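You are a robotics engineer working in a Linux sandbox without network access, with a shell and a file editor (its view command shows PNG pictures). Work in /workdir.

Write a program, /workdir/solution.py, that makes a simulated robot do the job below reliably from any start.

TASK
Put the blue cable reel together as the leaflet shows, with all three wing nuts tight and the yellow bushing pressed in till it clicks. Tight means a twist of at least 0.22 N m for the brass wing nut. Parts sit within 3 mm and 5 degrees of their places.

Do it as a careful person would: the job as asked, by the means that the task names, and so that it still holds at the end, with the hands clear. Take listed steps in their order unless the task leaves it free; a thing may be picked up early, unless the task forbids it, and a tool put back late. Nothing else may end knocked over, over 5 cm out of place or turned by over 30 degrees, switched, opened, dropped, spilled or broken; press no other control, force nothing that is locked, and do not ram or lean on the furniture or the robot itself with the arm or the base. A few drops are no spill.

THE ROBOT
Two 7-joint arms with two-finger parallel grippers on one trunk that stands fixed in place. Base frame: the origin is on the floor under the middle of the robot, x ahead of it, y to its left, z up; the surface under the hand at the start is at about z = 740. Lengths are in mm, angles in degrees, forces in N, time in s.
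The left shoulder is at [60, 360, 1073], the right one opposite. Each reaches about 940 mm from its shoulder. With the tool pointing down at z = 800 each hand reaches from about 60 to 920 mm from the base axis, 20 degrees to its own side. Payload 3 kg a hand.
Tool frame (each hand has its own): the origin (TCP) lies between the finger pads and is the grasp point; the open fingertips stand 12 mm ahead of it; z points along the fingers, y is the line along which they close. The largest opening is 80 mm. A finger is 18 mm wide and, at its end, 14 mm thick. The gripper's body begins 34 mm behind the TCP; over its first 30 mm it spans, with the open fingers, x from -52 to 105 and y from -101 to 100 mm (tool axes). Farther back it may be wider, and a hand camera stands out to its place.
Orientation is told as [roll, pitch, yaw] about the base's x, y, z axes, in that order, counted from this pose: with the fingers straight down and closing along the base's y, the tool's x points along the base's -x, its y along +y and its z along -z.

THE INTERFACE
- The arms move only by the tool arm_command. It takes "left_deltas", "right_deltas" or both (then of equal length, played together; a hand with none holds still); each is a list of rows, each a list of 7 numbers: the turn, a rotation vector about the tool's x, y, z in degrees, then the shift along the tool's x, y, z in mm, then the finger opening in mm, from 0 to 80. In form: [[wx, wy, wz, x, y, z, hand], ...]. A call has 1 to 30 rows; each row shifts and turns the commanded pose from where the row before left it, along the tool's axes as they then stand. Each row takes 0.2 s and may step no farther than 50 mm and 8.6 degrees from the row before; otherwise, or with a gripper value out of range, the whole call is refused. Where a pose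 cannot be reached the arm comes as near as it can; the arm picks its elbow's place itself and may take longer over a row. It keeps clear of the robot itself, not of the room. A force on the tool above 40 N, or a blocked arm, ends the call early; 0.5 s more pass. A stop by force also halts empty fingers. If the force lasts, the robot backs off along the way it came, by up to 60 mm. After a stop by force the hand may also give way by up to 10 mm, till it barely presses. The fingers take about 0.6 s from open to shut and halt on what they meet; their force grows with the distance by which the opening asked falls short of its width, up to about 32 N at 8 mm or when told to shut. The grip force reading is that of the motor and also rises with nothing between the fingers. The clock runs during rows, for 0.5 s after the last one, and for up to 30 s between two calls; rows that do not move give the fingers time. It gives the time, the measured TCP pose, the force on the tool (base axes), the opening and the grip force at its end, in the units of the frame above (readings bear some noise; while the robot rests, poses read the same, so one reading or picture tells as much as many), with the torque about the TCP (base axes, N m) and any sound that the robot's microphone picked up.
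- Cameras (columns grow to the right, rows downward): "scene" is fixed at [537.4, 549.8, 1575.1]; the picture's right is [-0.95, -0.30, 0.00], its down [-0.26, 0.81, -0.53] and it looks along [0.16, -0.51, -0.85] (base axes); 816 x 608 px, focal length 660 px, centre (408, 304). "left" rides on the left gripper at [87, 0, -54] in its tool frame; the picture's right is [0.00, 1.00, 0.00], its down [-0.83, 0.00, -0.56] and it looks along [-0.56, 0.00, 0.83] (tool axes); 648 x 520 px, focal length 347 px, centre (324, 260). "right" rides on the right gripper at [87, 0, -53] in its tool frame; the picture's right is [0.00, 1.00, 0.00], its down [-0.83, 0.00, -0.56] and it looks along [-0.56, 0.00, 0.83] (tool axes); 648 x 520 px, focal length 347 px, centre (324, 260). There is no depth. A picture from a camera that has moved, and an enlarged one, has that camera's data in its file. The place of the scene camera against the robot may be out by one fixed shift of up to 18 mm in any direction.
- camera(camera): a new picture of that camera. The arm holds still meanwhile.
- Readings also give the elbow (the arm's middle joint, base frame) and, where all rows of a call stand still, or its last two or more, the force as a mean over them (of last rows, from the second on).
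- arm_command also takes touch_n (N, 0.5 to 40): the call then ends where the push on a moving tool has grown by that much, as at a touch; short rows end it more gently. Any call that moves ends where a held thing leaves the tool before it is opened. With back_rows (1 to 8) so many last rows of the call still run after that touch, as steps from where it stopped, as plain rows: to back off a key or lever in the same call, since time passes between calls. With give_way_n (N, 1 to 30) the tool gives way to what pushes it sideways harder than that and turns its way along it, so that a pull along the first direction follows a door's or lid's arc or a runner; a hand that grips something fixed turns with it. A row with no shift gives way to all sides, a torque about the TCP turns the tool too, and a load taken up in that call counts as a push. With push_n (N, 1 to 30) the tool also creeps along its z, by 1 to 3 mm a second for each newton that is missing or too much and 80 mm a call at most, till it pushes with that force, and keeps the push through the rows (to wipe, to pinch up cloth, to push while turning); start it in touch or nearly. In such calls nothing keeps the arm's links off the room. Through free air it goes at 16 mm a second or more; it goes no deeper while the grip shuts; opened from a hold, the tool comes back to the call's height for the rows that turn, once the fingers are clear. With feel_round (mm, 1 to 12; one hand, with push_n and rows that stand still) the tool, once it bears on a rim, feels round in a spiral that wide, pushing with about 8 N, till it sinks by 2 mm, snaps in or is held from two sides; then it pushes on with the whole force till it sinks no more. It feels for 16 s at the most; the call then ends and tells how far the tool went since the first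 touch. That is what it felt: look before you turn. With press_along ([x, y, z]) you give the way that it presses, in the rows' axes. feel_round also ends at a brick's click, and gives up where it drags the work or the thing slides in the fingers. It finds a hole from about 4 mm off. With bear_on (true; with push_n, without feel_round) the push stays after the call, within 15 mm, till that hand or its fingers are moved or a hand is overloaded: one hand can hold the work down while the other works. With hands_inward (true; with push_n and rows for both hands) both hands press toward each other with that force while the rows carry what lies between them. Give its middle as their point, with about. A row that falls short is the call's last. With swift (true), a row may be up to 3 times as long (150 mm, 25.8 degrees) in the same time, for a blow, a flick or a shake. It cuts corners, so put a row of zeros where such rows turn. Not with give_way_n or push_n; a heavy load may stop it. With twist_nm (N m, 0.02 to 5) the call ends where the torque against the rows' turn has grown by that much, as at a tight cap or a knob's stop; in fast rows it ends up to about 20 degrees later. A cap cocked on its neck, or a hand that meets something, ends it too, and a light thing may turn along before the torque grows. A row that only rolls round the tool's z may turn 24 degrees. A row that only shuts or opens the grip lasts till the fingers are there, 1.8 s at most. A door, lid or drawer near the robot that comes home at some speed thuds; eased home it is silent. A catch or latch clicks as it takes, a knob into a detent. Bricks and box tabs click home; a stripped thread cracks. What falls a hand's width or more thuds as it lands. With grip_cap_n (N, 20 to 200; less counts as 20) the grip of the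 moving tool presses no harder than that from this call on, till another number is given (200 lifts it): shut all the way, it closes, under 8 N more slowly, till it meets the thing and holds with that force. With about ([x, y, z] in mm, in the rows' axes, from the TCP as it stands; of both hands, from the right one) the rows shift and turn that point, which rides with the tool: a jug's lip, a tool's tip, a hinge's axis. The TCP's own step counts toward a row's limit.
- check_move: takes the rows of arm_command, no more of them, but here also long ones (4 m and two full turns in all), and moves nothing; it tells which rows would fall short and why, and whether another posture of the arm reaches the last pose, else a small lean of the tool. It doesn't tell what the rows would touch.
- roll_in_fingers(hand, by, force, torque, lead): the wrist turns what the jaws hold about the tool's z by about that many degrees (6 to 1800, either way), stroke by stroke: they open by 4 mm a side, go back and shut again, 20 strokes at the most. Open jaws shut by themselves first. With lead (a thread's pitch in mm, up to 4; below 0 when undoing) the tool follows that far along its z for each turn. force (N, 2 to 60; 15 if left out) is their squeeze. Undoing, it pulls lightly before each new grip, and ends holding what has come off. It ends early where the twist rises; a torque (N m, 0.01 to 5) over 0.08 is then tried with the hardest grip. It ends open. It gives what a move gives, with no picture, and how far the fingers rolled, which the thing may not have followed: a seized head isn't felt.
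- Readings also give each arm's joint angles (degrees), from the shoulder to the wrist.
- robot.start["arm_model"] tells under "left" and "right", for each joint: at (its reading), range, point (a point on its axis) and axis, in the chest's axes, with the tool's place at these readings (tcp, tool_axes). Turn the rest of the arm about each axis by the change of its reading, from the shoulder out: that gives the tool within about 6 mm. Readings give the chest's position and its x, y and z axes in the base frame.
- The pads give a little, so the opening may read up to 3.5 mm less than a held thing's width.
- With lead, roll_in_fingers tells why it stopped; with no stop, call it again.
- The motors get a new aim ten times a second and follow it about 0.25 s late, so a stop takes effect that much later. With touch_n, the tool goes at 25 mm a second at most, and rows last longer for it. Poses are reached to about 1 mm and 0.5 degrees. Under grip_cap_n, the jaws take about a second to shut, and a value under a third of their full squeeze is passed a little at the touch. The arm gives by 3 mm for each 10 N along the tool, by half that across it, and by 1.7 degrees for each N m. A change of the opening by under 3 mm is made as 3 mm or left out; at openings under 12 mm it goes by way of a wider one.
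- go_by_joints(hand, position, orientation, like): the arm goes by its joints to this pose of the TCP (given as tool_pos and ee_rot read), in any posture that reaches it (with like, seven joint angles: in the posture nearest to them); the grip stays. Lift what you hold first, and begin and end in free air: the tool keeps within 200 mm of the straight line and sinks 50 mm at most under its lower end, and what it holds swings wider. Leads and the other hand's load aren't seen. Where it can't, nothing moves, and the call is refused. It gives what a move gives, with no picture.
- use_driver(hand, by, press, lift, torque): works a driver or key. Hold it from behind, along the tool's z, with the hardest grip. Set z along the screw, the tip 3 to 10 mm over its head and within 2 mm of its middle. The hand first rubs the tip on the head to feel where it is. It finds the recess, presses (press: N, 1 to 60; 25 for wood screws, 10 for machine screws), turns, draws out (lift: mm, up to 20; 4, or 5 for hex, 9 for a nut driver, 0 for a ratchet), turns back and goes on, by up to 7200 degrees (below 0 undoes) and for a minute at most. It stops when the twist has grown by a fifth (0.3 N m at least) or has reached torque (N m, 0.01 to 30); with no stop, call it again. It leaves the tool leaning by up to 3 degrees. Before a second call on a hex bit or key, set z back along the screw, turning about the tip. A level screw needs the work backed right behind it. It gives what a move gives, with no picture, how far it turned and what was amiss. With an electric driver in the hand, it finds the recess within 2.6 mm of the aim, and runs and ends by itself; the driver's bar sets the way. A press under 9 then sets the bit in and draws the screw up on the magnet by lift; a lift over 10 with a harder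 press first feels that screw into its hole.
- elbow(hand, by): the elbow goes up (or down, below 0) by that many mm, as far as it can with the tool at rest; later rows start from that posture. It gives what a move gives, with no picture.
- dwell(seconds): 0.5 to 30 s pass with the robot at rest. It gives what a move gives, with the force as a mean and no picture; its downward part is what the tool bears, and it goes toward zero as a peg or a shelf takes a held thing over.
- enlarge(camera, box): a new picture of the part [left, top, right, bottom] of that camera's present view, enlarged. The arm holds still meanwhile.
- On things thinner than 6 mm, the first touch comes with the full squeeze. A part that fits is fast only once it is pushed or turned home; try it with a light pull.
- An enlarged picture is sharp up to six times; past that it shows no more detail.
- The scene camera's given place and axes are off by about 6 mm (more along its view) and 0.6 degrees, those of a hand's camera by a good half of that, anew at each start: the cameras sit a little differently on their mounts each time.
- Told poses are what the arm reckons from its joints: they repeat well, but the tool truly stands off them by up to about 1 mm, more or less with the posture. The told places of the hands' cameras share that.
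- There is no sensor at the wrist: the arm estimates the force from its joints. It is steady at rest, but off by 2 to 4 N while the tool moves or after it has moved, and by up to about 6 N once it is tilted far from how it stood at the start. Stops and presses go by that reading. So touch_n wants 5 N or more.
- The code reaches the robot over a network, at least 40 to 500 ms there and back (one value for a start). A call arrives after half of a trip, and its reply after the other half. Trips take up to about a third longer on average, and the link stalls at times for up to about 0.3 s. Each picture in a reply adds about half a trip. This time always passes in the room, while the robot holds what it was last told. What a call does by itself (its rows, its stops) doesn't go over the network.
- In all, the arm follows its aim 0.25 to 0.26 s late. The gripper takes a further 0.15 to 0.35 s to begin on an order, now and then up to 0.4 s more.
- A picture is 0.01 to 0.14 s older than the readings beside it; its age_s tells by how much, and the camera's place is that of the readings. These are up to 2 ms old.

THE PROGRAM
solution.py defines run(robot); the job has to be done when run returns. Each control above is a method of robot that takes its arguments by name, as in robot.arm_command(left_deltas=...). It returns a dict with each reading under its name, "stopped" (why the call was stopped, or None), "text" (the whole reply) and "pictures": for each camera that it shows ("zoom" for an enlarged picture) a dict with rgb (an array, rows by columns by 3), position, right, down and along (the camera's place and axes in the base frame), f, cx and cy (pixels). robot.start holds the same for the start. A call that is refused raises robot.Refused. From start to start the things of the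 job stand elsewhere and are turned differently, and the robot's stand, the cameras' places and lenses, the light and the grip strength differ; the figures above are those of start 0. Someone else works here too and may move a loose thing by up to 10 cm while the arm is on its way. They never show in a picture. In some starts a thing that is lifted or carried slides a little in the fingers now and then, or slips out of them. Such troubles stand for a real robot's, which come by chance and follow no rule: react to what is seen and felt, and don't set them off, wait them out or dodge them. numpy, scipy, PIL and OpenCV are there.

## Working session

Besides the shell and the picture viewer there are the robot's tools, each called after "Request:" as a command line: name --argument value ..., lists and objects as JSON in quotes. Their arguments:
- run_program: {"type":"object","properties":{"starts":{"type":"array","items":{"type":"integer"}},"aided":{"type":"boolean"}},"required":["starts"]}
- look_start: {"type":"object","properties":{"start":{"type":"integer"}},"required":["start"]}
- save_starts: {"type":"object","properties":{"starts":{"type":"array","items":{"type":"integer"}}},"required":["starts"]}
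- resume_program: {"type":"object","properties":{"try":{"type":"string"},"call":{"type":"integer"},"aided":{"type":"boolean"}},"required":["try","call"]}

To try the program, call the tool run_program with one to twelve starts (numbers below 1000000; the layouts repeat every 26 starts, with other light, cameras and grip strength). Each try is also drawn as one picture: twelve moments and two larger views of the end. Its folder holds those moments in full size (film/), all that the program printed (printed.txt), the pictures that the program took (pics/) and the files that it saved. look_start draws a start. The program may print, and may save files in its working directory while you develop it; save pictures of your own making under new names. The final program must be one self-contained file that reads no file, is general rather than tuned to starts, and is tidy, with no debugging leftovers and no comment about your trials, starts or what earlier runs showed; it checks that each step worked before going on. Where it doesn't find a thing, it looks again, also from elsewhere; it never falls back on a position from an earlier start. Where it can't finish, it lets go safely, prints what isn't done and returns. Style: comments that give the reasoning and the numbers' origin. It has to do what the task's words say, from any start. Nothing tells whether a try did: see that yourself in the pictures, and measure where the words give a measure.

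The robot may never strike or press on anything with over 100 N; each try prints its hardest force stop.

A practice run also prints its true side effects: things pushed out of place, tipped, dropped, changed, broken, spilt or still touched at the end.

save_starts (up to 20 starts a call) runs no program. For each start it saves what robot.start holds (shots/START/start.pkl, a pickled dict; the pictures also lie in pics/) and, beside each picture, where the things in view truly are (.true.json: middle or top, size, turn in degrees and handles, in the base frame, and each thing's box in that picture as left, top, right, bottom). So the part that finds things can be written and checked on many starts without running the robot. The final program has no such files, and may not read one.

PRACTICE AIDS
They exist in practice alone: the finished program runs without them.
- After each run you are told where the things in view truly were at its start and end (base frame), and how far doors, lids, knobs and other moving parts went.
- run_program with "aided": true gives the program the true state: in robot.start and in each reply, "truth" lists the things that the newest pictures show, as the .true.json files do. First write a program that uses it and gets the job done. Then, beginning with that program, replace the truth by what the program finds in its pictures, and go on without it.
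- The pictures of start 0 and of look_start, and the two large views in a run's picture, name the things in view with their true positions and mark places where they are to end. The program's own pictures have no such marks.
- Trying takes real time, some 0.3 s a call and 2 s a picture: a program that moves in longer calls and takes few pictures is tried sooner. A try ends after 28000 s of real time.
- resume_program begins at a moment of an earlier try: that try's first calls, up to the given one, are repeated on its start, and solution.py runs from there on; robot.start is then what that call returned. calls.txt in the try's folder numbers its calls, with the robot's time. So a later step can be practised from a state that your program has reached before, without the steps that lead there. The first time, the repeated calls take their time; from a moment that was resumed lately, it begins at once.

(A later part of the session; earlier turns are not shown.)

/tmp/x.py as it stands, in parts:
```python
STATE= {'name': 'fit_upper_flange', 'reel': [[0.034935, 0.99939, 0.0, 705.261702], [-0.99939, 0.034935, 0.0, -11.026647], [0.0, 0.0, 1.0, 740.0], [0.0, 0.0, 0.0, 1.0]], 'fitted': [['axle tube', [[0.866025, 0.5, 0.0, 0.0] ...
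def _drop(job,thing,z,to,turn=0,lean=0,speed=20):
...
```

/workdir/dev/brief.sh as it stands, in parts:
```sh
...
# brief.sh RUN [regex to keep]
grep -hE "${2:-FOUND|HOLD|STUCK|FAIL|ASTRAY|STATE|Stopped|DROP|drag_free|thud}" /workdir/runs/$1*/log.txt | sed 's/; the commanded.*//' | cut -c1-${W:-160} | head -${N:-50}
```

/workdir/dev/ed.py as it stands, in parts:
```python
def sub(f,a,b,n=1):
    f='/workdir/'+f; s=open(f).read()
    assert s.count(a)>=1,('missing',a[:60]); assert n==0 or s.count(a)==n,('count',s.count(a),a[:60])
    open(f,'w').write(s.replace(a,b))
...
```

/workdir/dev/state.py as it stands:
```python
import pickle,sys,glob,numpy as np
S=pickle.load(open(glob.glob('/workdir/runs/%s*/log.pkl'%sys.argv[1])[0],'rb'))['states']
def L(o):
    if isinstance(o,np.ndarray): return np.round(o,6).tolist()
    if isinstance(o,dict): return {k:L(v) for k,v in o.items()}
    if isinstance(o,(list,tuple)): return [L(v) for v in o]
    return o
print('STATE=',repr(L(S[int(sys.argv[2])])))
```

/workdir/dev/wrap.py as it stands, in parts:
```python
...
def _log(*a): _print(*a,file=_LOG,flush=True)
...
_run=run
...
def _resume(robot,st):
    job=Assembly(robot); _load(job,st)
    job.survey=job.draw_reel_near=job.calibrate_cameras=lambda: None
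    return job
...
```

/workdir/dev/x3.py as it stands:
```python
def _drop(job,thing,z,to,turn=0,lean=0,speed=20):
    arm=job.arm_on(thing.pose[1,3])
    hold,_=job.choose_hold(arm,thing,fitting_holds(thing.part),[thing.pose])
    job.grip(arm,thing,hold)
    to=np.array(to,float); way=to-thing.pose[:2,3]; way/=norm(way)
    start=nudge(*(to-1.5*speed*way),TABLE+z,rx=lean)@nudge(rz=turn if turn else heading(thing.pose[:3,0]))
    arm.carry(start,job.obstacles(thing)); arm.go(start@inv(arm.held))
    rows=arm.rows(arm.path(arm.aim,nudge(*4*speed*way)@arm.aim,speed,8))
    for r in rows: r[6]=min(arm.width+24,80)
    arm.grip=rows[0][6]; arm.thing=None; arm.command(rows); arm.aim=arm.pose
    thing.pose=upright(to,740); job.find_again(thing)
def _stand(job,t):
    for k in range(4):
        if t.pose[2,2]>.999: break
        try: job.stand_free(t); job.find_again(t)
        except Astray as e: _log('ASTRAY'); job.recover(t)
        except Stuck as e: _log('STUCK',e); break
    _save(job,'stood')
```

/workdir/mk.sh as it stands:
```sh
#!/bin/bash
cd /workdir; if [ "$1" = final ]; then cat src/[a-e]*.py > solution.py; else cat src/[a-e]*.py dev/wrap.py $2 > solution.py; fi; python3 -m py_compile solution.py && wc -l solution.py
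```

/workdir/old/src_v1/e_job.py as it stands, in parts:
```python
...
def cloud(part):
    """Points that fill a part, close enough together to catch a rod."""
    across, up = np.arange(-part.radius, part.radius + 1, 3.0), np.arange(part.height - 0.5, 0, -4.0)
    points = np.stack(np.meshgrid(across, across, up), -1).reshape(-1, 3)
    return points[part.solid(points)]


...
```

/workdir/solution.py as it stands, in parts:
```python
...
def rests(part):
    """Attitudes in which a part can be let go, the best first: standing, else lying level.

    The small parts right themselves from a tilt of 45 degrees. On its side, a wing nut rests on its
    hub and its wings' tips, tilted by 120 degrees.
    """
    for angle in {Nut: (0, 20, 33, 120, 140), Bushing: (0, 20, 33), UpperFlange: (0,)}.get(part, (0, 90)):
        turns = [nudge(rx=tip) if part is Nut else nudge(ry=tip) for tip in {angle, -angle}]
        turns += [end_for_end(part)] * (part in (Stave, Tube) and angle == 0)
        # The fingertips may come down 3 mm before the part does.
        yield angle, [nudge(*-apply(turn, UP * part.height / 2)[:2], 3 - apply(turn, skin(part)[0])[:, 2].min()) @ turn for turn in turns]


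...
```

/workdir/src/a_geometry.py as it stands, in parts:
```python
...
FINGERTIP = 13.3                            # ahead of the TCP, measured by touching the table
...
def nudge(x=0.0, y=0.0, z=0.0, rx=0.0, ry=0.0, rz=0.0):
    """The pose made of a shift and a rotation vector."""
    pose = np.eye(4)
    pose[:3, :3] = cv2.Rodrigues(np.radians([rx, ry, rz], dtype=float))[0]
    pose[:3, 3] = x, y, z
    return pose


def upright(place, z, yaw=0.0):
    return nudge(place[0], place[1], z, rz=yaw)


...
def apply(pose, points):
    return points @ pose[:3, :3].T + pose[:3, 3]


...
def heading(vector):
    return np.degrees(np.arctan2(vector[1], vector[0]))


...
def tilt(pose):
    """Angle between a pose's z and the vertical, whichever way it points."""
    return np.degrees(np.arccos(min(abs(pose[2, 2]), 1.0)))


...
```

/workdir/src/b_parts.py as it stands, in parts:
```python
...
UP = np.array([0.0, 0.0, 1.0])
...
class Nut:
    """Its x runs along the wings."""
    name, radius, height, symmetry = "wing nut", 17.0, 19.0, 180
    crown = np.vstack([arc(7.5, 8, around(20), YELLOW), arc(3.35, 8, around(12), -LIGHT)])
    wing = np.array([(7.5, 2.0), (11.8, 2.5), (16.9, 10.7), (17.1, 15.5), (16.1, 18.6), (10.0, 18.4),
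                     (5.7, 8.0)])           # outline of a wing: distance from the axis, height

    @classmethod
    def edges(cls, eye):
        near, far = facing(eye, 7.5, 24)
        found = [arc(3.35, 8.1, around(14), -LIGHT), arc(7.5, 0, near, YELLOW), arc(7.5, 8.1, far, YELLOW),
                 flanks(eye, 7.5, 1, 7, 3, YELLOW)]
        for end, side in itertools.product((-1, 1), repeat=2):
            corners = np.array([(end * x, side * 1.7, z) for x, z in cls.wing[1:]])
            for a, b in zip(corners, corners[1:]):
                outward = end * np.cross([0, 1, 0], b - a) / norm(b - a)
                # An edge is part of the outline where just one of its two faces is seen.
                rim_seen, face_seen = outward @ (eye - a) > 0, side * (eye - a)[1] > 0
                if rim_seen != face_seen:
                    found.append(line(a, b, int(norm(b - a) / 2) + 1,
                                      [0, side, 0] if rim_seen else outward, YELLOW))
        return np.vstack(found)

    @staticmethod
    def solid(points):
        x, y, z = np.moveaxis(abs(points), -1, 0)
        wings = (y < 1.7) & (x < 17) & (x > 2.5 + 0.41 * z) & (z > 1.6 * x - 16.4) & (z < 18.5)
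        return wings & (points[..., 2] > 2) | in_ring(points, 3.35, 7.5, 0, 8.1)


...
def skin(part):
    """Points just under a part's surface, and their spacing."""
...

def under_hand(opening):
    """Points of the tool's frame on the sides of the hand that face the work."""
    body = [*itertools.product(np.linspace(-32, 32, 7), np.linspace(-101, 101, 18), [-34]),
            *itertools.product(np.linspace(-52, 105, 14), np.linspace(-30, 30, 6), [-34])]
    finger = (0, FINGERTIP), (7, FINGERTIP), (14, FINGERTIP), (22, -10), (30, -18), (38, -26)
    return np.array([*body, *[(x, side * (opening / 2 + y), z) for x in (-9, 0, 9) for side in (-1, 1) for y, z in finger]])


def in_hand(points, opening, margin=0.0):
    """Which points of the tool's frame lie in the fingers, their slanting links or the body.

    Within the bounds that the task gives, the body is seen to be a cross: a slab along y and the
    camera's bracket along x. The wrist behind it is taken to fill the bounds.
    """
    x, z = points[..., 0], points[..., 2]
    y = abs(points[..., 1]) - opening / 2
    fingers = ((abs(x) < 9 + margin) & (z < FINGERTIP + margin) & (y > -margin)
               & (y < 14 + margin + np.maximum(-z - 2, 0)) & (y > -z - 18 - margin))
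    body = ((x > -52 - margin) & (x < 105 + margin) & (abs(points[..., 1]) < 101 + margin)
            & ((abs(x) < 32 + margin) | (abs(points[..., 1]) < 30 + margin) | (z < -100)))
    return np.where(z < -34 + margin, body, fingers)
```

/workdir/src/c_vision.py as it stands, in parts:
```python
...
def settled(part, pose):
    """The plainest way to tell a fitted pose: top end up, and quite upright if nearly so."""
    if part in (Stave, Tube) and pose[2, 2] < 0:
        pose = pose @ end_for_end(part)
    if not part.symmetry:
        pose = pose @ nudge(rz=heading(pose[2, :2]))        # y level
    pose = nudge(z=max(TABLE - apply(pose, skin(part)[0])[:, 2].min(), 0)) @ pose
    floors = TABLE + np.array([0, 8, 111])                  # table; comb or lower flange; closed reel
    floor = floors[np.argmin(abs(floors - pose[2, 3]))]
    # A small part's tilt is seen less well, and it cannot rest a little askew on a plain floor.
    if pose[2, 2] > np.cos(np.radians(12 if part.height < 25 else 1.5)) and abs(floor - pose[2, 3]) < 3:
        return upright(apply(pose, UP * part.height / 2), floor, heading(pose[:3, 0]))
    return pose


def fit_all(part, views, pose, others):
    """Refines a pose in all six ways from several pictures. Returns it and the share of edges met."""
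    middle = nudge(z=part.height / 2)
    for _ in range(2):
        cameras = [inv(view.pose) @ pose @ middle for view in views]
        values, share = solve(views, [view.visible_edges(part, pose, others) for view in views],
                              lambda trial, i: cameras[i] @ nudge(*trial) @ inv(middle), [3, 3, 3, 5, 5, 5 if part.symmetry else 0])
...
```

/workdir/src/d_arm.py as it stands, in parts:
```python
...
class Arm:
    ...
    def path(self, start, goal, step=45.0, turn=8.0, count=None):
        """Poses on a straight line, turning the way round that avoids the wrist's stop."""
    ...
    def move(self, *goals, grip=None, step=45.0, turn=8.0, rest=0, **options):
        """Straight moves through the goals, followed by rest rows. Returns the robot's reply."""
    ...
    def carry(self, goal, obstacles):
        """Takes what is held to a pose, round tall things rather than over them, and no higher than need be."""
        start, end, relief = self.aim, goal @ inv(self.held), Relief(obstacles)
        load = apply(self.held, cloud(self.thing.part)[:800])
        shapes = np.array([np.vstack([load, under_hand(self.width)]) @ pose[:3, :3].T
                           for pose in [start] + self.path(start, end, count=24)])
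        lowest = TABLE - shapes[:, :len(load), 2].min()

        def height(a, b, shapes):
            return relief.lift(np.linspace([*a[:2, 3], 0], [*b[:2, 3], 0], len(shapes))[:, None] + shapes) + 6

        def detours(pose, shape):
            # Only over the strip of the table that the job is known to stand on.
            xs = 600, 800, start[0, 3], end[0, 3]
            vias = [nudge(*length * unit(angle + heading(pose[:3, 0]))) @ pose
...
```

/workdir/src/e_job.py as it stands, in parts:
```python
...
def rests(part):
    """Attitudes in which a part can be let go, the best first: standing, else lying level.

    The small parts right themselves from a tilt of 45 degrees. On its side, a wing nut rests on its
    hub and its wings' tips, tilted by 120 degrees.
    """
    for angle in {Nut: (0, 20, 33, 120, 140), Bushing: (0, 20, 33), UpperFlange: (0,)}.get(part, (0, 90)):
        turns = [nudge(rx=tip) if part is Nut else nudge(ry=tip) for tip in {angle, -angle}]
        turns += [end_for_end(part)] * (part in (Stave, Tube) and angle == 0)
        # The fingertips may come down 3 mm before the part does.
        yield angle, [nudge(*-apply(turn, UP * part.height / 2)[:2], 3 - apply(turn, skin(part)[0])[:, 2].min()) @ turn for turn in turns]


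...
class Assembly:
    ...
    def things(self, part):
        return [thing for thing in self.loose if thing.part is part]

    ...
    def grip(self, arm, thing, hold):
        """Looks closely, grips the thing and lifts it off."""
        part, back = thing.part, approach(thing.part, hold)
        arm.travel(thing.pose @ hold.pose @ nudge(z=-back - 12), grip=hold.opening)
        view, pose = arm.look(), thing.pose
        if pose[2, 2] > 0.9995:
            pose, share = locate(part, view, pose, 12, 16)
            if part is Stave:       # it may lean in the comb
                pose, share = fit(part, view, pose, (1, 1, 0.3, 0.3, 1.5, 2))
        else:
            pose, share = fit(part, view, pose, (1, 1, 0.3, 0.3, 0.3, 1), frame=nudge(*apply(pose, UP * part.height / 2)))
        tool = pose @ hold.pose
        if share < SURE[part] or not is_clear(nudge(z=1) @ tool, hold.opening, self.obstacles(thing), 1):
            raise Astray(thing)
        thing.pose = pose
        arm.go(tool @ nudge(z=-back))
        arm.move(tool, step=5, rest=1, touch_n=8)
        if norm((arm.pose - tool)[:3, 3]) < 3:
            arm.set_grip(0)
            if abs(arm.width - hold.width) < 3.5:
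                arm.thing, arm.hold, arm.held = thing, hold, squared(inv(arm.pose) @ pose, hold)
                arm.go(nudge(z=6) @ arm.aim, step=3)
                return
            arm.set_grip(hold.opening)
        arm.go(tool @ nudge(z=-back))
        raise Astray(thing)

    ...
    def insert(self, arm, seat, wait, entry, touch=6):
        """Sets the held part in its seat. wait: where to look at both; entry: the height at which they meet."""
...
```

```bash
cd /workdir && cat dev/ed.py && cat dev/x2.py && cat > /tmp/e.py <<'E'
import sys; sys.path.insert(0,'dev')
from ed import *
sub(B,'''def under_hand(opening):
    """Points of the tool's frame on the sides of the hand that face the work."""
    body = [*itertools.product(np.linspace(-32, 32, 7), np.linspace(-101, 101, 18), [-34]),
            *itertools.product(np.linspace(-52, 105, 14), np.linspace(-30, 30, 6), [-34])]
''','''def under_hand(opening, depth=35):
    """Points of the tool's frame on the fingers and in the body, up to that far behind the TCP."""
    layers = -np.arange(34, depth, 22)
    body = [*itertools.product(np.linspace(-32, 32, 7), np.linspace(-101, 101, 18), layers),
            *itertools.product(np.linspace(-52, 105, 14), np.linspace(-30, 30, 6), layers)]
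''')
sub(B,"(z < FINGERTIP + margin) & (y > -margin)","(z < FINGERTIP + min(margin, 1)) & (y > -margin)")
sub(D,'''        shapes = np.array([np.vstack([load, under_hand(self.width)]) @ pose[:3, :3].T
                           for pose in [start] + self.path(start, end, count=24)])
''','''        # A leaning hand also has to get its wrist past things.
        hand = under_hand(self.width, 260 if max(tilt(start), tilt(end)) > 18 else 35)
        shapes = np.array([np.vstack([load, hand]) @ pose[:3, :3].T for pose in [start] + self.path(start, end, count=24)])
''')
sub(C,'''        return upright(apply(pose, UP * part.height / 2), floor, heading(pose[:3, 0]))
    return pose
''','''        return upright(apply(pose, UP * part.height / 2), floor, heading(pose[:3, 0]))
    if part is Nut and pose[2, 2] < -0.2 and abs(pose[2, 0]) < 0.2:
        lying = nudge(rz=heading(pose[:3, 0])) @ nudge(rx=np.copysign(Nut.on_side, pose[2, 1]))
        low = apply(pose, skin(part)[0])[:, 2].min()
        floor = floors[np.argmin(abs(floors - low))]
        if abs(floor - low) < 3 and lying[:3, 2] @ pose[:3, 2] > 0.97:
            middle = apply(pose, UP * part.height / 2) - apply(lying, UP * part.height / 2)
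            return nudge(*middle[:2], floor - apply(lying, skin(part)[0])[:, 2].min()) @ lying
    return pose
''')
sub(B,'''    name, radius, height, symmetry = "wing nut", 17.0, 19.0, 180
''','''    name, radius, height, symmetry = "wing nut", 17.0, 19.0, 180
    on_side = 119.0     # its tilt when it rests on the hub's rim and the wings' tips
''')
sub(E,'''    The small parts right themselves from a tilt of 45 degrees. On its side, a wing nut rests on its
    hub and its wings' tips, tilted by 120 degrees.
    """
    for angle in {Nut: (0, 20, 33, 120, 140),''','''    The small parts right themselves from a tilt of 45 degrees.
    """
    for angle in {Nut: (0, 20, 33, Nut.on_side),''')
sub(E,'''        arm.move(tool, step=5, rest=1, touch_n=8)
        if norm((arm.pose - tool)[:3, 3]) < 3:
''','''        # A low thing that lies is taken as deep as can be: with the fingertips on its floor.
        room = apply(tool, under_hand(hold.opening))[:, 2].min() - apply(pose, cloud(part))[:, 2].min()
        sink = room + 5 if pose[2, 2] < 0.9 and 0 < room < 3.5 else 0
        arm.move(tool, nudge(z=-sink) @ tool, step=5, touch_n=6 if sink else 8)
        if norm((arm.pose - tool)[:3, 3]) < 3 + sink:
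''')
E
python3 /tmp/e.py; grep -n "small = part.height" -A4 src/e_job.py
```

```text
def sub(f,a,b,n=1):
    f='/workdir/'+f; s=open(f).read()
    assert s.count(a)>=1,('missing',a[:60]); assert n==0 or s.count(a)==n,('count',s.count(a),a[:60])
    open(f,'w').write(s.replace(a,b))
def between(f,a,b,new):
    f='/workdir/'+f; s=open(f).read(); i=s.index(a); j=s.index(b,i) if b else len(s)
    open(f,'w').write(s[:i]+new+s[j:])
A,B,C,D,E='src/a_geometry.py','src/b_parts.py','src/c_vision.py','src/d_arm.py','src/e_job.py'
def experiment(robot):
    job=Assembly(robot); job.survey(); job.draw_reel_near(); job.calibrate_cameras()
    def views(arm,place):
        for yaw,z in ((40,950),(-40,950),(-120,950),(-190,950)):
            yaw*=arm.outward
            arm.travel(arm.within_reach(hand_pose((*(np.array(place)-50*unit(yaw)[:2]),z),yaw)),grip=80); v=arm.look()
        return v
    def drop(thing,z,to,turn=0,lean=0):
        arm=job.arm_on(thing.pose[1,3])
        hold,_=job.choose_hold(arm,thing,fitting_holds(thing.part),[thing.pose])
        try:
            job.grip(arm,thing,hold)
            to=np.array(to,float); way=to-thing.pose[:2,3]; way/=norm(way)
            y=heading(thing.pose[:3,0])+turn
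            start=nudge(*(to-30*way),TABLE+z,rx=lean)@nudge(rz=y)
            arm.carry(start,job.obstacles(thing)); arm.go(start@inv(arm.held))
            rows=arm.rows(arm.path(arm.aim,nudge(*80*way)@arm.aim,20,8))
            for r in rows: r[6]=min(arm.width+24,80)
            arm.grip=rows[0][6]; arm.thing=None; arm.command(rows); arm.aim=arm.pose
        except (Astray,Stuck) as e: _log('natural',e); arm.thing=None; to=thing.pose[:2,3]
        job.loose.remove(thing)
        v=views(arm,to)
        _log('   TRUE',v.n,to,[(t['centre'],t['yaw'],t.get('tilt')) for t in v.truth if _NAMES[thing.part.name]==t['name'] and t['centre'][2]<790 and norm(np.array(t['centre'][:2])-to)<200])
    st=sorted(job.things(Stave),key=lambda t:(round((t.pose[1,3]-job.things(Comb)[0].pose[1,3])/100),t.pose[0,3]))
    r=job.reel[:2,3]; c=job.things(Comb)[0].pose
    drop(job.things(Bushing)[0],100,(640,-420),0,55)
    for n,to,l in zip(sorted(job.things(Nut),key=lambda t:t.pose[1,3]),((600,-300),(600,480),(600,400)),(60,-50,0)): drop(n,100,to,0,l)
    drop(job.things(Tube)[0],30,(620,200))
    drop(st[0],25,r+(10,100),-30)
    drop(st[1],130,r+(-20,-20),40)
    drop(st[2],35,(c@nudge(y=-80))[:2,3],30)
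    drop(st[3],30,(620,320),20)
    drop(job.things(UpperFlange)[0],140,r+(20,-190))
    _save(job,'dropped')
42:    small = part.height < 25
43-    holds = [Hold(hand_pose(middle, yaw) @ nudge(ry=swing) @ nudge(x=aside, z=-back), 50 + abs(swing) + 5 * (back + abs(aside)), opening, width)
44-             for middle, yaw, opening, width in pinches for back in (0, 3, 6, 8, 10, 12, 14) for aside in ((0, -5, 5) if small else (0,))
45-             for swing in (0, *np.outer((21, 38, 53, 70, 90, 105, 120, 140, 160, 180)[:5 + 5 * small], (-1, 1)).flat)]
46-
```

```bash
cd /workdir && cat > /tmp/e.py <<'E'
import sys; sys.path.insert(0,'dev')
from ed import *
sub(E,"(21, 38, 53, 70, 90, 105, 120, 140, 160, 180)[:5 + 5 * small]","(21, 38, 53, 70, 90, 112, 135, 160, 180)[:5 + 4 * small]")
sub(E,"Bushing: (0, 20, 33), Upper","Bushing: (0, 20, 33, 75), Upper")
E
python3 /tmp/e.py; tail -12 runs/033_start4/solution.py | cut -c1-250
```

```text
    for k in range(4):
        if t.pose[2,2]>.999: break
        try: job.stand_free(t); job.find_again(t)
        except Astray as e: _log('ASTRAY'); job.recover(t)
        except Stuck as e: _log('STUCK',e); break
    _save(job,'stood')
def experiment(robot):
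    job=_resume(robot,STATE)
    nuts=sorted(job.things(Nut),key=lambda t:t.pose[1,3])
    for t,z,to,turn,lean in((nuts[0],45,(660,-330),180,-50),(job.things(Bushing)[0],40,(700,-260),0,58),(nuts[1],60,(620,200),1,60)):
        try: _drop(job,t,z,to,turn,lean,10); _stand(job,t)
        except (Astray,Stuck) as e: _log('FAIL',e); job.left.thing=job.right.thing=None
```

```bash
cd /workdir && (python3 dev/state.py 026 221; cat dev/x3.py; cat <<'E'
TRUTH=1
def experiment(robot):
    job=_resume(robot,STATE)
    nuts=sorted(job.things(Nut),key=lambda t:t.pose[1,3])
    for t,z,to,turn,lean in((nuts[0],45,(660,-330),180,-50),):
        try: _drop(job,t,z,to,turn,lean,10)
        except (Astray,Stuck) as e: _log('FAIL',e); job.left.thing=job.right.thing=None
    globals()['Assembly']=lambda r: job
    _run(robot)
E
) > /tmp/x.py; ./mk.sh dev /tmp/x.py
```

```text
1862 solution.py
```

Request:
resume_program --try "026_start4" --call 221 --aided true

```text
start 4: the program ran to its end; ended at 959 s after 304 calls; force stops 0; side effects: none; picture: runs/034_start4/film.png
truly, at the start (base frame, mm): lower reel flange middle [724.0, 18.0, 801.0], turned -106.0 degrees; barrel stave middle [723.0, 373.0, 795.0], turned -88.0 degrees; barrel stave middle [786.0, 376.0, 795.0], turned -88.0 degrees; barrel stave middle [849.0, 378.0, 795.0], turned -88.0 degrees; barrel stave middle [728.0, 269.0, 795.0], turned -88.0 degrees; barrel stave middle [791.0, 272.0, 795.0], turned -88.0 degrees; barrel stave middle [854.0, 274.0, 795.0], turned -88.0 degrees; axle tube middle [596.0, 207.0, 785.0], turned -86.0 degrees; upper reel flange middle [783.0, -286.0, 755.0], turned -89.0 degrees; axle bushing middle [594.0, -177.0, 751.0], turned -65.0 degrees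; brass wing nut middle [645.0, 218.0, 749.0], turned -120.0 degrees; brass wing nut middle [638.0, 282.0, 749.0], turned -72.0 degrees; brass wing nut middle [622.0, -308.0, 749.0], turned -111.0 degrees
truly, at the end (base frame, mm): lower reel flange middle [706.0, -12.0, 801.0], turned 150.0 degrees; barrel stave middle [672.0, 46.0, 795.0], turned 32.0 degrees; barrel stave middle [739.0, 47.0, 795.0], turned -29.0 degrees; barrel stave middle [741.0, -70.0, 795.0], turned -149.0 degrees; barrel stave middle [674.0, -71.0, 795.0], turned 151.0 degrees; barrel stave middle [639.0, -13.0, 795.0], turned 91.0 degrees; upper reel flange middle [707.0, -12.0, 851.0], turned -90.0 degrees; axle bushing middle [707.0, -12.0, 866.0], turned -59.0 degrees; brass wing nut middle [660.0, 15.0, 860.0], turned -87.0 degrees; brass wing nut middle [753.0, 15.0, 860.0], turned -110.0 degrees; brass wing nut middle [706.0, -66.0, 860.0], turned -33.0 degrees; stave comb middle [792.0, 324.0, 752.0], turned -87.0 degrees
The reel is together.
```

```bash
cd /workdir; grep -vE "^ *all|check|look_round|wind_back" runs/034_start4/log.txt | cut -c1-190 | sed 's/; the commanded.*//' | sed -n 12,150p
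```

```text
12 r experiment<run [ 681.4 -331.2  794.7] y-180.0 l49.9 f [1.7 0.1 2.2] m-0.28 w 37.7 g 0.0 q7 -123 t399 r15 
    FOUND wing nut [ 649.  -315.8  750.4] y-1.7 t61.0 z2 -0.48 xup 0.00 ERR [-0.7  1.5 -0.2] y1.3 truetilt 119
23 r look_at_reel<fit_nut [665.2 -10.8 973.9] y0.1 l0.1 f [-0.8  3.4  2.2] m-0.03 w 80.0 g 0.0 q7 39 t427 r35 
    fit locate<see_reel upper flange [24] 0.90 [705.7 -11.  835.6] y32.0 t0.0 ERR [-1.3 -0.   0.1] y0.0 truetilt 0 
    HOLD right wing nut cost 222 w33 lean 7 -> 79 [ 686.6 -109.1  858. ] y-30.0 t33.0
27 r grip<stand_free [ 649.3 -299.9  930.2] y88.2 l6.9 f [1.2 0.7 2.6] m-0.08 w 49.9 g 0.1 q7 -63 t435 r43 
28 r grip<stand_free [ 649.7 -298.   783.6] y88.1 l7.0 f [-0.1  0.8  1.7] m-0.08 w 49.9 g 0.1 q7 -53 t436 r44 
    fit grip<stand_free wing nut [29] 0.73 [ 649.2 -315.7  750.4] y-2.0 t61.0 ERR [-0.5  1.6 -0.2] y1.0 truetilt 119 inhand [-0.  -8.2  4.6] [-0.   0.  -0.3]
30 r grip<stand_free [ 649.7 -299.2  772.8] y88.1 l6.9 f [-0.6 -0.5  2.4] m-0.08 w 49.9 g 0.1 q7 -52 t437 r45 
31 r grip<stand_free [ 650.1 -302.   753.4] y88.1 l6.9 f [-0.4  1.2  2.9] m0.03 w 49.9 g 0.1 q7 -52 t439 r46 stopped in row 6 (right hand): touch
32 r grip<stand_free [ 649.5 -302.3  753.7] y88.1 l7.0 f [0.5 2.2 2.9] m-0.01 w 32.5 g 43.2 q7 -52 t441 r48 
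33 r grip<stand_free [ 649.4 -302.4  758.8] y88.1 l7.0 f [ 0.1  0.8 -2.4] m-0.17 w 32.5 g 43.0 q7 -52 t443 r49 
35 r carry<set_down [ 685.4 -110.6  873.6] y60.0 l78.7 f [ 0.5  2.7 -1.2] m-0.28 w 32.5 g 42.7 q7 -74 t450 r57 
36 r set_down<stand_free [ 685.5 -111.2  883.1] y60.0 l78.6 f [ 0.1  2.  -5.1] m-0.51 w 32.5 g 43.3 q7 -73 t451 r58 
37 r set_down<stand_free [ 685.7 -111.6  877. ] y59.9 l78.9 f [ 1.2  2.1 -1.7] m-0.39 w 32.5 g 43.2 q7 -174 t455 r62 stopped in row 4 (right hand): touch
38 r set_down<stand_free [ 685.7 -111.6  877. ] y59.9 l78.9 f [ 1.2  2.2 -1.5] m-0.39 w 50.5 g 0.2 q7 -175 t457 r63 
39 r set_down<stand_free [ 677.5 -125.9  880.9] y59.8 l78.9 f [ 1.8  3.2 -2.4] m-0.35 w 50.5 g 0.0 q7 -174 t458 r64 
    FOUND wing nut [ 683.8 -111.5  851. ] y149.7 t0.0 z2 1.00 xup 0.00 ERR [-1.2  0.5  0.5] y-0.3 truetilt 0
    HOLD right wing nut cost 0 w14 lean 0 -> 0 [707.6 -65.  851. ] y11.0 t0.0
52 r grip<take [ 683.5 -111.7  930.4] y149.4 l0.3 f [-0.1  0.8  2.4] m0.02 w 29.9 g 0.1 q7 -110 t484 r87 
53 r grip<take [ 684.  -111.3  899.3] y149.5 l0.3 f [-0.1  1.1  0.7] m0.03 w 29.9 g 0.0 q7 -110 t485 r87 
    fit locate<grip wing nut [54] 0.79 [ 683.3 -111.2  851. ] y149.5 t0.0 ERR [-1.7  0.8  0.5] y-0.5 truetilt 0 
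55 r grip<take [ 682.9 -110.8  886.3] y149.5 l0.2 f [0.8 1.5 2.4] m-0.07 w 29.9 g 0.2 q7 -109 t486 r89 
56 r grip<take [ 683.5 -111.4  866.1] y149.5 l0.2 f [0.1 2.4 1.7] m0.03 w 29.9 g 0.0 q7 -109 t488 r90 
57 r grip<take [ 683.5 -111.4  866.1] y149.5 l0.2 f [0.3 2.3 1.6] m0.03 w 13.6 g 42.8 q7 -109 t490 r93 
58 r grip<take [ 683.5 -111.3  872.6] y149.5 l0.2 f [-0.2  1.1 -0.2] m-0.08 w 13.6 g 42.6 q7 -109 t491 r95 
59 r carry<bring [707.7 -64.9 891.7] y-169.0 l0.2 f [0.1 2.2 0. ] m0.00 w 13.6 g 43.4 q7 -147 t494 r99 
60 r bring<start_nut [707.7 -64.9 891.6] y-169.0 l0.2 f [ 0.1  2.2 -0.1] m-0.02 w 13.6 g 42.8 q7 -147 t495 r100 
    fit see_held<bring wing nut [61] 0.54 [707.5 -64.  876.2] y-171.0 t0.4 ERR [-1.5 -0.1 -0.3] y-3.0 truetilt 0 inhand [-0.  -0.8 15.4] [0.1 0.1 2. ]
    fit see_held<bring wing nut [61] 0.43 [719.6 -62.2 884.5] y-171.1 t16.3 ERR [8.  1.4 7.6] y-3.1 truetilt 0 inhand [12.2 -0.4  7.1] [-0.1  0.1  2.1]
    fit see_reel<bring upper flange [61] 0.75 [705.  -10.1 835.8] y32.0 t0.0 ERR [-2.   0.9  0.3] y0.0 truetilt 0 
    fit locate<start_nut tie rod [61] 1.00 [707.  -64.9 740. ] y-169.0 t0.0  
62 r lower<start_nut [707.  -66.  891.3] y-167.1 l0.4 f [-0.4  1.5  2.2] m-0.16 w 13.6 g 43.1 q7 -149 t497 r102 
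63 r lower<start_nut [706.8 -65.2 880.6] y-167.1 l0.4 f [0.3 1.7 3.1] m-0.03 w 13.6 g 43.1 q7 -149 t498 r103 
64 r lower<start_nut [706.9 -65.4 872. ] y-167.1 l0.4 f [1.4 2.2 3.8] m0.03 w 13.6 g 42.3 q7 -148 t500 r106 stopped in row 4 (right hand): touch
65 r start_nut<fit_nut [706.6 -65.6 871.5] y12.8 l0.8 f [-0.3 -1.5  3.4] m-0.05 w 13.6 g 43.2 q7 17 t505 r126 
66 r screw_down<fit_nut [706.4 -63.9 871.3] y13.1 l0.8 f [-2.2  1.9  3.3] m-0.03 w 21.8 g 0.0 q7 17 t507 r128 
67 r screw_down<fit_nut [707.2 -65.4 873.1] y5.4 l0.1 f [1.5 2.4 1. ] m-0.07 w 17.7 g 0.1 q7 23 t508 r129 
69 r screw_down<fit_nut [706.4 -65.  872.8] y-25.1 l0.4 f [-1.2  2.2 -0.4] m0.05 w 17.7 g 0.3 q7 50 t514 r138 
71 r screw_down<fit_nut [706.7 -66.  871.8] y-25.1 l0.1 f [-0.1  0.2  1.8] m-0.11 w 18.0 g 0.9 q7 50 t520 r151 
73 r screw_down<fit_nut [706.9 -66.5 871.4] y-25.1 l0.2 f [0.2 3.3 0.7] m-0.10 w 17.7 g 0.7 q7 49 t525 r161 
75 r screw_down<fit_nut [706.8 -66.3 871.7] y-25.2 l0.2 f [2.  1.8 1.9] m-0.03 w 18.0 g 0.9 q7 49 t531 r171 
77 r screw_down<fit_nut [707.1 -66.4 871.3] y-25.5 l0.2 f [1.6 1.7 0.3] m0.04 w 18.0 g 0.7 q7 49 t537 r181 
79 r screw_down<fit_nut [706.9 -66.1 870.1] y-25.4 l0.2 f [0.4 1.6 2.3] m0.09 w 18.0 g 0.6 q7 48 t543 r190 
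81 r screw_down<fit_nut [707.1 -66.3 869.9] y-25.1 l0.1 f [1.2 2.1 0.8] m-0.15 w 18.0 g 0.5 q7 48 t549 r202 
83 r screw_down<fit_nut [707.2 -66.4 869.8] y-25.2 l0.3 f [0.5 1.1 1.6] m-0.01 w 18.0 g 1.2 q7 47 t555 r212 
85 r screw_down<fit_nut [706.9 -66.7 869.6] y-25.3 l0.1 f [0.4 2.8 0.8] m-0.06 w 18.0 g 0.7 q7 47 t561 r222 
87 r screw_down<fit_nut [707.  -66.3 870.3] y124.7 l0.2 f [0.7 1.4 2.6] m0.11 w 17.7 g 0.3 q7 -90 t565 r227 
88 r screw_down<fit_nut [707.2 -66.  870.2] y94.9 l0.1 f [0.2 0.1 2.5] m-0.15 w 18.0 g 0.6 q7 -62 t566 r230 
89 r screw_down<fit_nut [707.5 -66.2 870. ] y64.9 l0.0 f [-0.7  2.2  2. ] m-0.22 w 18.0 g 0.4 q7 -35 t567 r234 
90 r screw_down<fit_nut [707.  -66.5 870. ] y35.1 l0.1 f [-0.5  1.2  1.8] m-0.05 w 18.0 g 0.7 q7 -8 t568 r238 
91 r screw_down<fit_nut [707.  -66.5 869.8] y5.2 l0.1 f [1.7 1.6 1.7] m-0.04 w 18.0 g 0.9 q7 19 t569 r242 
92 r screw_down<fit_nut [707.  -66.6 869.8] y-25.0 l0.2 f [0.6 0.8 3.2] m0.02 w 17.7 g 0.7 q7 47 t570 r246 
94 r screw_down<fit_nut [706.8 -66.7 870. ] y125.0 l0.2 f [0.6 0.  0.3] m-0.03 w 18.0 g 0.4 q7 -90 t575 r251 
95 r screw_down<fit_nut [707.  -66.7 869.8] y95.0 l0.1 f [-1.2  1.5  1.4] m-0.09 w 17.7 g 0.2 q7 -62 t576 r254 
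96 r screw_down<fit_nut [707.1 -67.  869.7] y65.0 l0.2 f [-0.7  1.7  2.8] m0.07 w 18.0 g 0.8 q7 -35 t577 r258 
97 r screw_down<fit_nut [707.  -66.9 870.1] y34.9 l0.1 f [ 2.2  0.3 -0.4] m0.02 w 18.0 g 0.9 q7 -7 t578 r262 
98 r screw_down<fit_nut [706.8 -66.7 870.3] y5.1 l0.1 f [0.6 1.3 1.8] m-0.12 w 18.0 g 0.7 q7 19 t579 r265 
99 r screw_down<fit_nut [706.9 -66.7 870.2] y-25.0 l0.1 f [ 0.3  0.7 -0.7] m0.08 w 18.3 g 2.3 q7 46 t580 r268 
101 r screw_down<fit_nut [706.8 -66.1 870. ] y125.3 l0.2 f [-0.3 -0.5  2.6] m0.01 w 17.1 g 5.9 q7 -90 t585 r275 
102 r screw_down<fit_nut [706.8 -66.1 870.1] y125.3 l0.2 f [0.9 0.7 3.2] m-0.08 w 23.8 g 0.1 q7 -90 t587 r277 
   TRUE [('lange', [706.0, -12.0, 851.0], -90.0, 0), ('g nut', [645.0, 218.0, 749.0], -120.0, 0), ('g nut', [638.0, 282.0, 749.0], -72.0, 0), ('g nut', [706.0, -66.0, 860.0], -18.0, 0)]
104 r screw_down<fit_nut [706.8 -66.  872.6] y163.1 l0.3 f [0.  1.8 1.5] m-0.08 w 23.8 g 0.2 q7 -125 t589 r279 
106 l hold_reel<screw_down [705.  145.  975.1] y-90.2 l38.1 f [0.9 0.9 1.4] m0.10 w 0.0 g 29.4 q7 -109 t592 r281 
107 l hold_reel<screw_down [704.6  86.4 876.2] y-90.1 l38.1 f [0.9 0.  2.1] m0.15 w 0.0 g 30.3 q7 -113 t594 r282 
108 l hold_reel<screw_down [705.4  86.8 866. ] y-90.1 l38.1 f [ 0.4 -0.5  2. ] m0.18 w 0.0 g 30.4 q7 -114 t595 r285 stopped in row 6 (left hand): touch
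109 l hold_reel<screw_down [705.5  86.7 865.9] y-90.2 l38.2 f [-2.3  0.2  9.2] m0.19 w 0.0 g 30.3 q7 -114 t597 r291 
110 r screw_down<fit_nut [706.8 -66.2 874.7] y163.0 l0.3 f [ 0.  -1.1  3.1] m-0.24 w 2.6 g 43.1 q7 -125 t599 r301 
111 r screw_down<fit_nut [706.7 -66.3 874.7] y144.4 l0.4 f [0.2 3.3 1.8] m0.23 w 2.6 g 43.2 q7 -108 t601 r314 stopped in row 5 (right hand): the torque grew by the amount asked
112 r screw_down<fit_nut [706.6 -66.3 874.9] y143.9 l0.4 f [-1.1  2.9  0.8] m-0.11 w 23.8 g 0.0 q7 -107 t602 r322 
   TRUE [('lange', [706.0, -12.0, 851.0], -90.0, 0), ('g nut', [645.0, 218.0, 749.0], -120.0, 0), ('g nut', [638.0, 282.0, 749.0], -72.0, 0), ('g nut', [706.0, -66.0, 860.0], -34.0, 0)]
114 r screw_down<fit_nut [706.  -66.7 929.2] y143.9 l0.4 f [-0.5  1.2  0.2] m-0.12 w 23.8 g 0.0 q7 -108 t603 r329 
115 l screw_down<fit_nut [704.  144.5 970.1] y-89.6 l37.6 f [ 0.6 -0.2  1. ] m0.17 w 0.0 g 29.5 q7 -109 t605 r332 
== STATE 115 fit_nut
116 r park<arm_on [ 478.5 -398.9  999.6] y-0.4 l0.4 f [0.9 2.2 1.4] m-0.02 w 23.8 g 0.1 q7 -7 t609 r334 
117 l look_at_reel<fit_nut [665.7  -9.7 973.8] y0.4 l0.2 f [-0.8 -0.3  0.7] m-0.06 w 0.0 g 29.8 q7 21 t613 r336 
    fit locate<see_reel upper flange [118] 0.95 [706.4 -12.4 835.4] y30.8 t0.0 ERR [ 0.4 -0.4 -0.1] y0.8 truetilt 0 
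    HOLD left wing nut cost 0 w14 lean 0 -> 0 [659.3  13.9 851. ] y-169.0 t0.0
121 l grip<take [643.7 214.  930.4] y-120.1 l0.4 f [0.2 0.8 1.1] m0.05 w 29.9 g 0.0 q7 -111 t618 r340 
122 l grip<take [643.9 214.  786.9] y-120.0 l0.4 f [-0.9  0.1  1.4] m0.07 w 29.9 g 0.1 q7 -116 t619 r341 
    fit locate<grip wing nut [123] 0.34 [644.2 215.4 740. ] y58.9 t0.0 ERR [-0.8 -2.6  0.5] y-1.1 truetilt 0 
    fit locate<grip wing nut [123] 0.56 [645.8 217.9 740. ] y58.7 t0.0 ERR [ 0.8 -0.1  0.5] y-1.3 truetilt 0 
124 l grip<take [646.1 217.4 776. ] y-121.1 l0.3 f [-0.8  0.6  0.6] m0.04 w 29.9 g 0.0 q7 -117 t620 r342 
125 l grip<take [646.1 217.9 755.8] y-121.0 l0.3 f [-0.2  0.4  0.9] m0.13 w 29.9 g 0.0 q7 -117 t622 r343 
126 l grip<take [646.  217.9 755.8] y-121.0 l0.1 f [ 0.4 -0.2  0.9] m0.08 w 13.6 g 43.4 q7 -118 t624 r344 
127 l grip<take [646.  217.9 761.2] y-121.0 l0.1 f [-0.4 -0.4  0.7] m0.00 w 13.6 g 42.9 q7 -118 t625 r345 
129 l carry<bring [659.3  14.2 893.1] y10.8 l0.3 f [0.6 0.6 0.3] m0.15 w 13.6 g 43.0 q7 24 t634 r355 
130 l bring<start_nut [659.1  13.9 893.3] y10.7 l0.3 f [0.9 0.7 0.8] m0.15 w 13.6 g 43.2 q7 24 t635 r356 
    fit see_held<bring wing nut [131] 0.56 [659.6  13.6 877.7] y-170.4 t0.2 ERR [-0.5 -0.4  0.2] y-1.4 truetilt 0 inhand [-0.3 -0.3 15.6] [0.1 0.  1.1]
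    fit see_held<bring wing nut [131] 0.43 [652.5  12.5 881.6] y-170.5 t15.5 ERR [-5.  -1.1  3.7] y-1.5 truetilt 0 inhand [ 6.8 -0.2 11.7] [-0.  -0.3  1.2]
    fit see_reel<bring upper flange [131] 0.84 [706.4 -12.6 835.8] y30.8 t0.0 ERR [ 0.4 -0.6  0.3] y0.8 truetilt 0 
    fit locate<start_nut tie rod [131] 1.00 [658.5  13.7 740. ] y-169.0 t0.0  
132 l lower<start_nut [657.4  13.3 893.2] y11.7 l0.3 f [ 0.2 -0.4  0.9] m0.06 w 13.6 g 42.2 q7 25 t636 r358 
133 l lower<start_nut [658.1  13.9 880.7] y11.8 l0.3 f [1.4 1.2 0.9] m0.12 w 13.6 g 43.4 q7 25 t638 r359 
134 l lower<start_nut [657.8  14.  872.2] y11.7 l0.3 f [1.2 1.4 1.8] m-0.03 w 13.6 g 42.9 q7 25 t640 r363 stopped in row 4 (left hand): touch
135 l start_nut<fit_nut [658.7  13.9 871.6] y-168.0 l0.4 f [-0.3  0.2  4.8] m-0.04 w 13.6 g 43.1 q7 -137 t645 r379 
136 l screw_down<fit_nut [658.8  13.2 871. ] y-167.9 l0.4 f [0.3 1.  1. ] m0.13 w 21.8 g 0.1 q7 -136 t647 r381 
137 l screw_down<fit_nut [658.3  13.5 872.8] y-175.1 l0.4 f [ 0.3 -0.3  1.4] m0.03 w 17.7 g 0.0 q7 -143 t648 r382 
139 l screw_down<fit_nut [658.1  13.5 872.4] y154.6 l0.1 f [-0.1  1.   1.7] m0.07 w 17.7 g 0.7 q7 -170 t654 r390 
141 l screw_down<fit_nut [658.5  13.8 872.4] y154.7 l0.1 f [ 0.3 -0.3  0.8] m0.01 w 18.0 g 1.0 q7 -169 t660 r398 
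143 l screw_down<fit_nut [657.3  14.  872. ] y154.9 l0.1 f [-0.8 -1.1  1.2] m0.08 w 18.0 g 1.0 q7 -168 t666 r406 
145 l screw_down<fit_nut [658.2  13.9 871.5] y154.5 l0.2 f [-1.1 -0.1  1.5] m0.02 w 18.0 g 1.2 q7 -168 t672 r414 
147 l screw_down<fit_nut [658.7  14.2 870.8] y154.9 l0.1 f [ 0.9  1.3 -0.5] m0.15 w 18.0 g 0.7 q7 -167 t678 r422 
149 l screw_down<fit_nut [658.3  14.2 870.7] y154.7 l0.1 f [0.6 1.9 0.8] m-0.01 w 17.7 g 0.2 q7 -166 t684 r430 
151 l screw_down<fit_nut [658.6  14.4 870. ] y154.8 l0.3 f [-0.8 -0.3  0.6] m-0.02 w 18.0 g 0.9 q7 -165 t690 r438 
153 l screw_down<fit_nut [658.7  14.5 870.3] y154.8 l0.1 f [0.5 0.  0.5] m0.01 w 17.7 g 0.1 q7 -165 t695 r446 
155 l screw_down<fit_nut [657.9  14.3 870. ] y154.7 l0.1 f [0.3 0.5 1.7] m0.03 w 18.0 g 0.3 q7 -164 t701 r454 
157 l screw_down<fit_nut [657.8  14.4 869.4] y-55.3 l0.0 f [1.6 0.9 0.3] m0.09 w 18.0 g 0.6 q7 -27 t706 r459 
158 l screw_down<fit_nut [658.3  14.  869.8] y-85.1 l0.1 f [0.  1.3 0.7] m0.12 w 17.7 g 0.4 q7 -54 t707 r462 
159 l screw_down<fit_nut [658.1  14.1 869.7] y-115.1 l0.2 f [-1.   0.   0.5] m0.05 w 18.0 g 0.5 q7 -81 t708 r465 
160 l screw_down<fit_nut [658.   14.1 869.8] y-144.9 l0.2 f [0.4 0.5 0.1] m0.12 w 18.0 g 0.9 q7 -108 t709 r468 
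161 l screw_down<fit_nut [657.8  14.  869.7] y-175.2 l0.2 f [0.6 0.4 0.3] m0.09 w 18.0 g 0.3 q7 -136 t710 r470 
162 l screw_down<fit_nut [658.2  14.3 870.1] y155.0 l0.1 f [0.3 0.9 0.9] m0.12 w 18.0 g 1.3 q7 -164 t711 r473 
164 l screw_down<fit_nut [658.7  14.1 870. ] y-55.1 l0.2 f [-1.1  0.7  0.3] m0.08 w 18.0 g 0.9 q7 -26 t716 r478 
165 l screw_down<fit_nut [658.4  13.9 870. ] y-85.1 l0.1 f [-0.2  1.   0.3] m0.06 w 18.0 g 0.5 q7 -53 t717 r481 
166 l screw_down<fit_nut [658.1  14.2 870.6] y-115.1 l0.1 f [ 1.8 -0.7  0.4] m0.13 w 18.0 g 1.2 q7 -81 t718 r484 
167 l screw_down<fit_nut [658.   14.1 870.3] y-145.0 l0.2 f [1.2 0.1 1.5] m0.11 w 18.0 g 0.9 q7 -108 t719 r486 
168 l screw_down<fit_nut [657.9  14.1 870.2] y-174.9 l0.2 f [ 0.  -0.1  1.4] m0.08 w 18.0 g 0.6 q7 -136 t720 r490 
169 l screw_down<fit_nut [658.1  14.3 870.2] y155.2 l0.2 f [-0.3 -0.5  1.1] m0.10 w 18.3 g 3.2 q7 -163 t721 r493 
170 l screw_down<fit_nut [658.1  14.3 870.2] y155.3 l0.2 f [ 0.3 -0.1  1.1] m0.00 w 24.4 g 0.1 q7 -163 t722 r496 
   TRUE [('lange', [706.0, -12.0, 851.0], -90.0, 0), ('g nut', [658.0, 15.0, 860.0], 14.0, 0), ('g nut', [638.0, 282.0, 749.0], -72.0, 0), ('g nut', [706.0, -66.0, 860.0], -34.0, 0)]
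172 l screw_down<fit_nut [658.3  14.4 873.2] y-166.7 l0.2 f [0.9 0.1 1.8] m0.08 w 24.4 g 0.1 q7 -128 t724 r498 
174 r hold_reel<screw_down [ 760.3 -159.1  976.1] y109.9 l38.1 f [-0.9  3.1  1.2] m-0.10 w 0.0 g 34.0 q7 -108 t728 r500 
175 r hold_reel<screw_down [ 739.2 -103.3  877.7] y109.8 l38.1 f [0.1 3.2 1.6] m0.15 w 0.0 g 33.4 q7 -110 t730 r501 
176 r hold_reel<screw_down [ 738.6 -102.5  866. ] y109.7 l38.1 f [-1.4  2.5  4.6] m-0.04 w 0.0 g 33.6 q7 -110 t732 r504 stopped in row 6 (right hand): touch
177 r hold_reel<screw_down [ 739.8 -102.3  865.9] y109.8 l38.1 f [-3.6  2.4  9. ] m-0.08 w 0.0 g 33.5 q7 -110 t733 r512 
178 l screw_down<fit_nut [658.2  14.5 874.2] y-166.8 l0.0 f [0.3 2.4 3.2] m0.05 w 2.6 g 43.2 q7 -128 t735 r526 
179 l screw_down<fit_nut [658.4  14.4 874.3] y155.8 l0.2 f [-1.1  2.   5.7] m0.36 w 2.6 g 42.9 q7 -162 t737 r549 
180 l screw_down<fit_nut [658.3  14.6 872.5] y155.2 l0.1 f [0.3 0.6 0.8] m0.15 w 23.5 g 0.1 q7 -163 t739 r565 
   TRUE [('lange', [706.0, -12.0, 851.0], -90.0, 0), ('g nut', [659.0, 15.0, 860.0], -23.0, 0), ('g nut', [638.0, 282.0, 749.0], -72.0, 0), ('g nut', [706.0, -66.0, 860.0], -33.0, 0)]
183 l screw_down<fit_nut [658.1  14.3 872. ] y-25.2 l0.3 f [-0.6  2.   1.2] m0.02 w 4.9 g 43.2 q7 1 t744 r616 
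184 l screw_down<fit_nut [658.4  14.7 871.8] y-76.3 l0.4 f [4.3 0.7 0.6] m0.51 w 5.2 g 42.8 q7 -44 t749 r648 
185 l screw_down<fit_nut [658.2  14.6 872. ] y-76.3 l0.4 f [-0.4  1.1  0.4] m0.04 w 24.1 g 0.1 q7 -44 t751 r666 
   TRUE [('lange', [706.0, -12.0, 851.0], -90.0, 0), ('g nut', [659.0, 15.0, 860.0], -67.0, 0), ('g nut', [638.0, 282.0, 749.0], -72.0, 0), ('g nut', [706.0, -66.0, 860.0], -33.0, 0)]
187 l screw_down<fit_nut [658.1  14.7 872. ] y-76.1 l0.4 f [-0.1  0.8  0.8] m0.22 w 5.2 g 42.7 q7 -44 t753 r686 
188 l screw_down<fit_nut [658.8  14.8 872. ] y-93.1 l0.3 f [2.4 1.1 0.3] m0.10 w 4.9 g 42.7 q7 -59 t754 r702 stopped in row 5 (left hand): the torque grew by the amount asked
189 l screw_down<fit_nut [658.6  14.8 872.2] y-93.1 l0.3 f [0.8 0.6 0.7] m-0.01 w 23.8 g 0.0 q7 -59 t757 r721 
   TRUE [('lange', [707.0, -12.0, 851.0], -90.0, 0), ('g nut', [659.0, 15.0, 860.0], -87.0, 0), ('g nut', [638.0, 282.0, 749.0], -72.0, 0), ('g nut', [706.0, -66.0, 860.0], -33.0, 0)]
191 l screw_down<fit_nut [658.8  15.2 929.9] y-93.1 l0.3 f [ 0.7  0.9 -0.4] m0.10 w 23.8 g 0.1 q7 -60 t758 r734 
```

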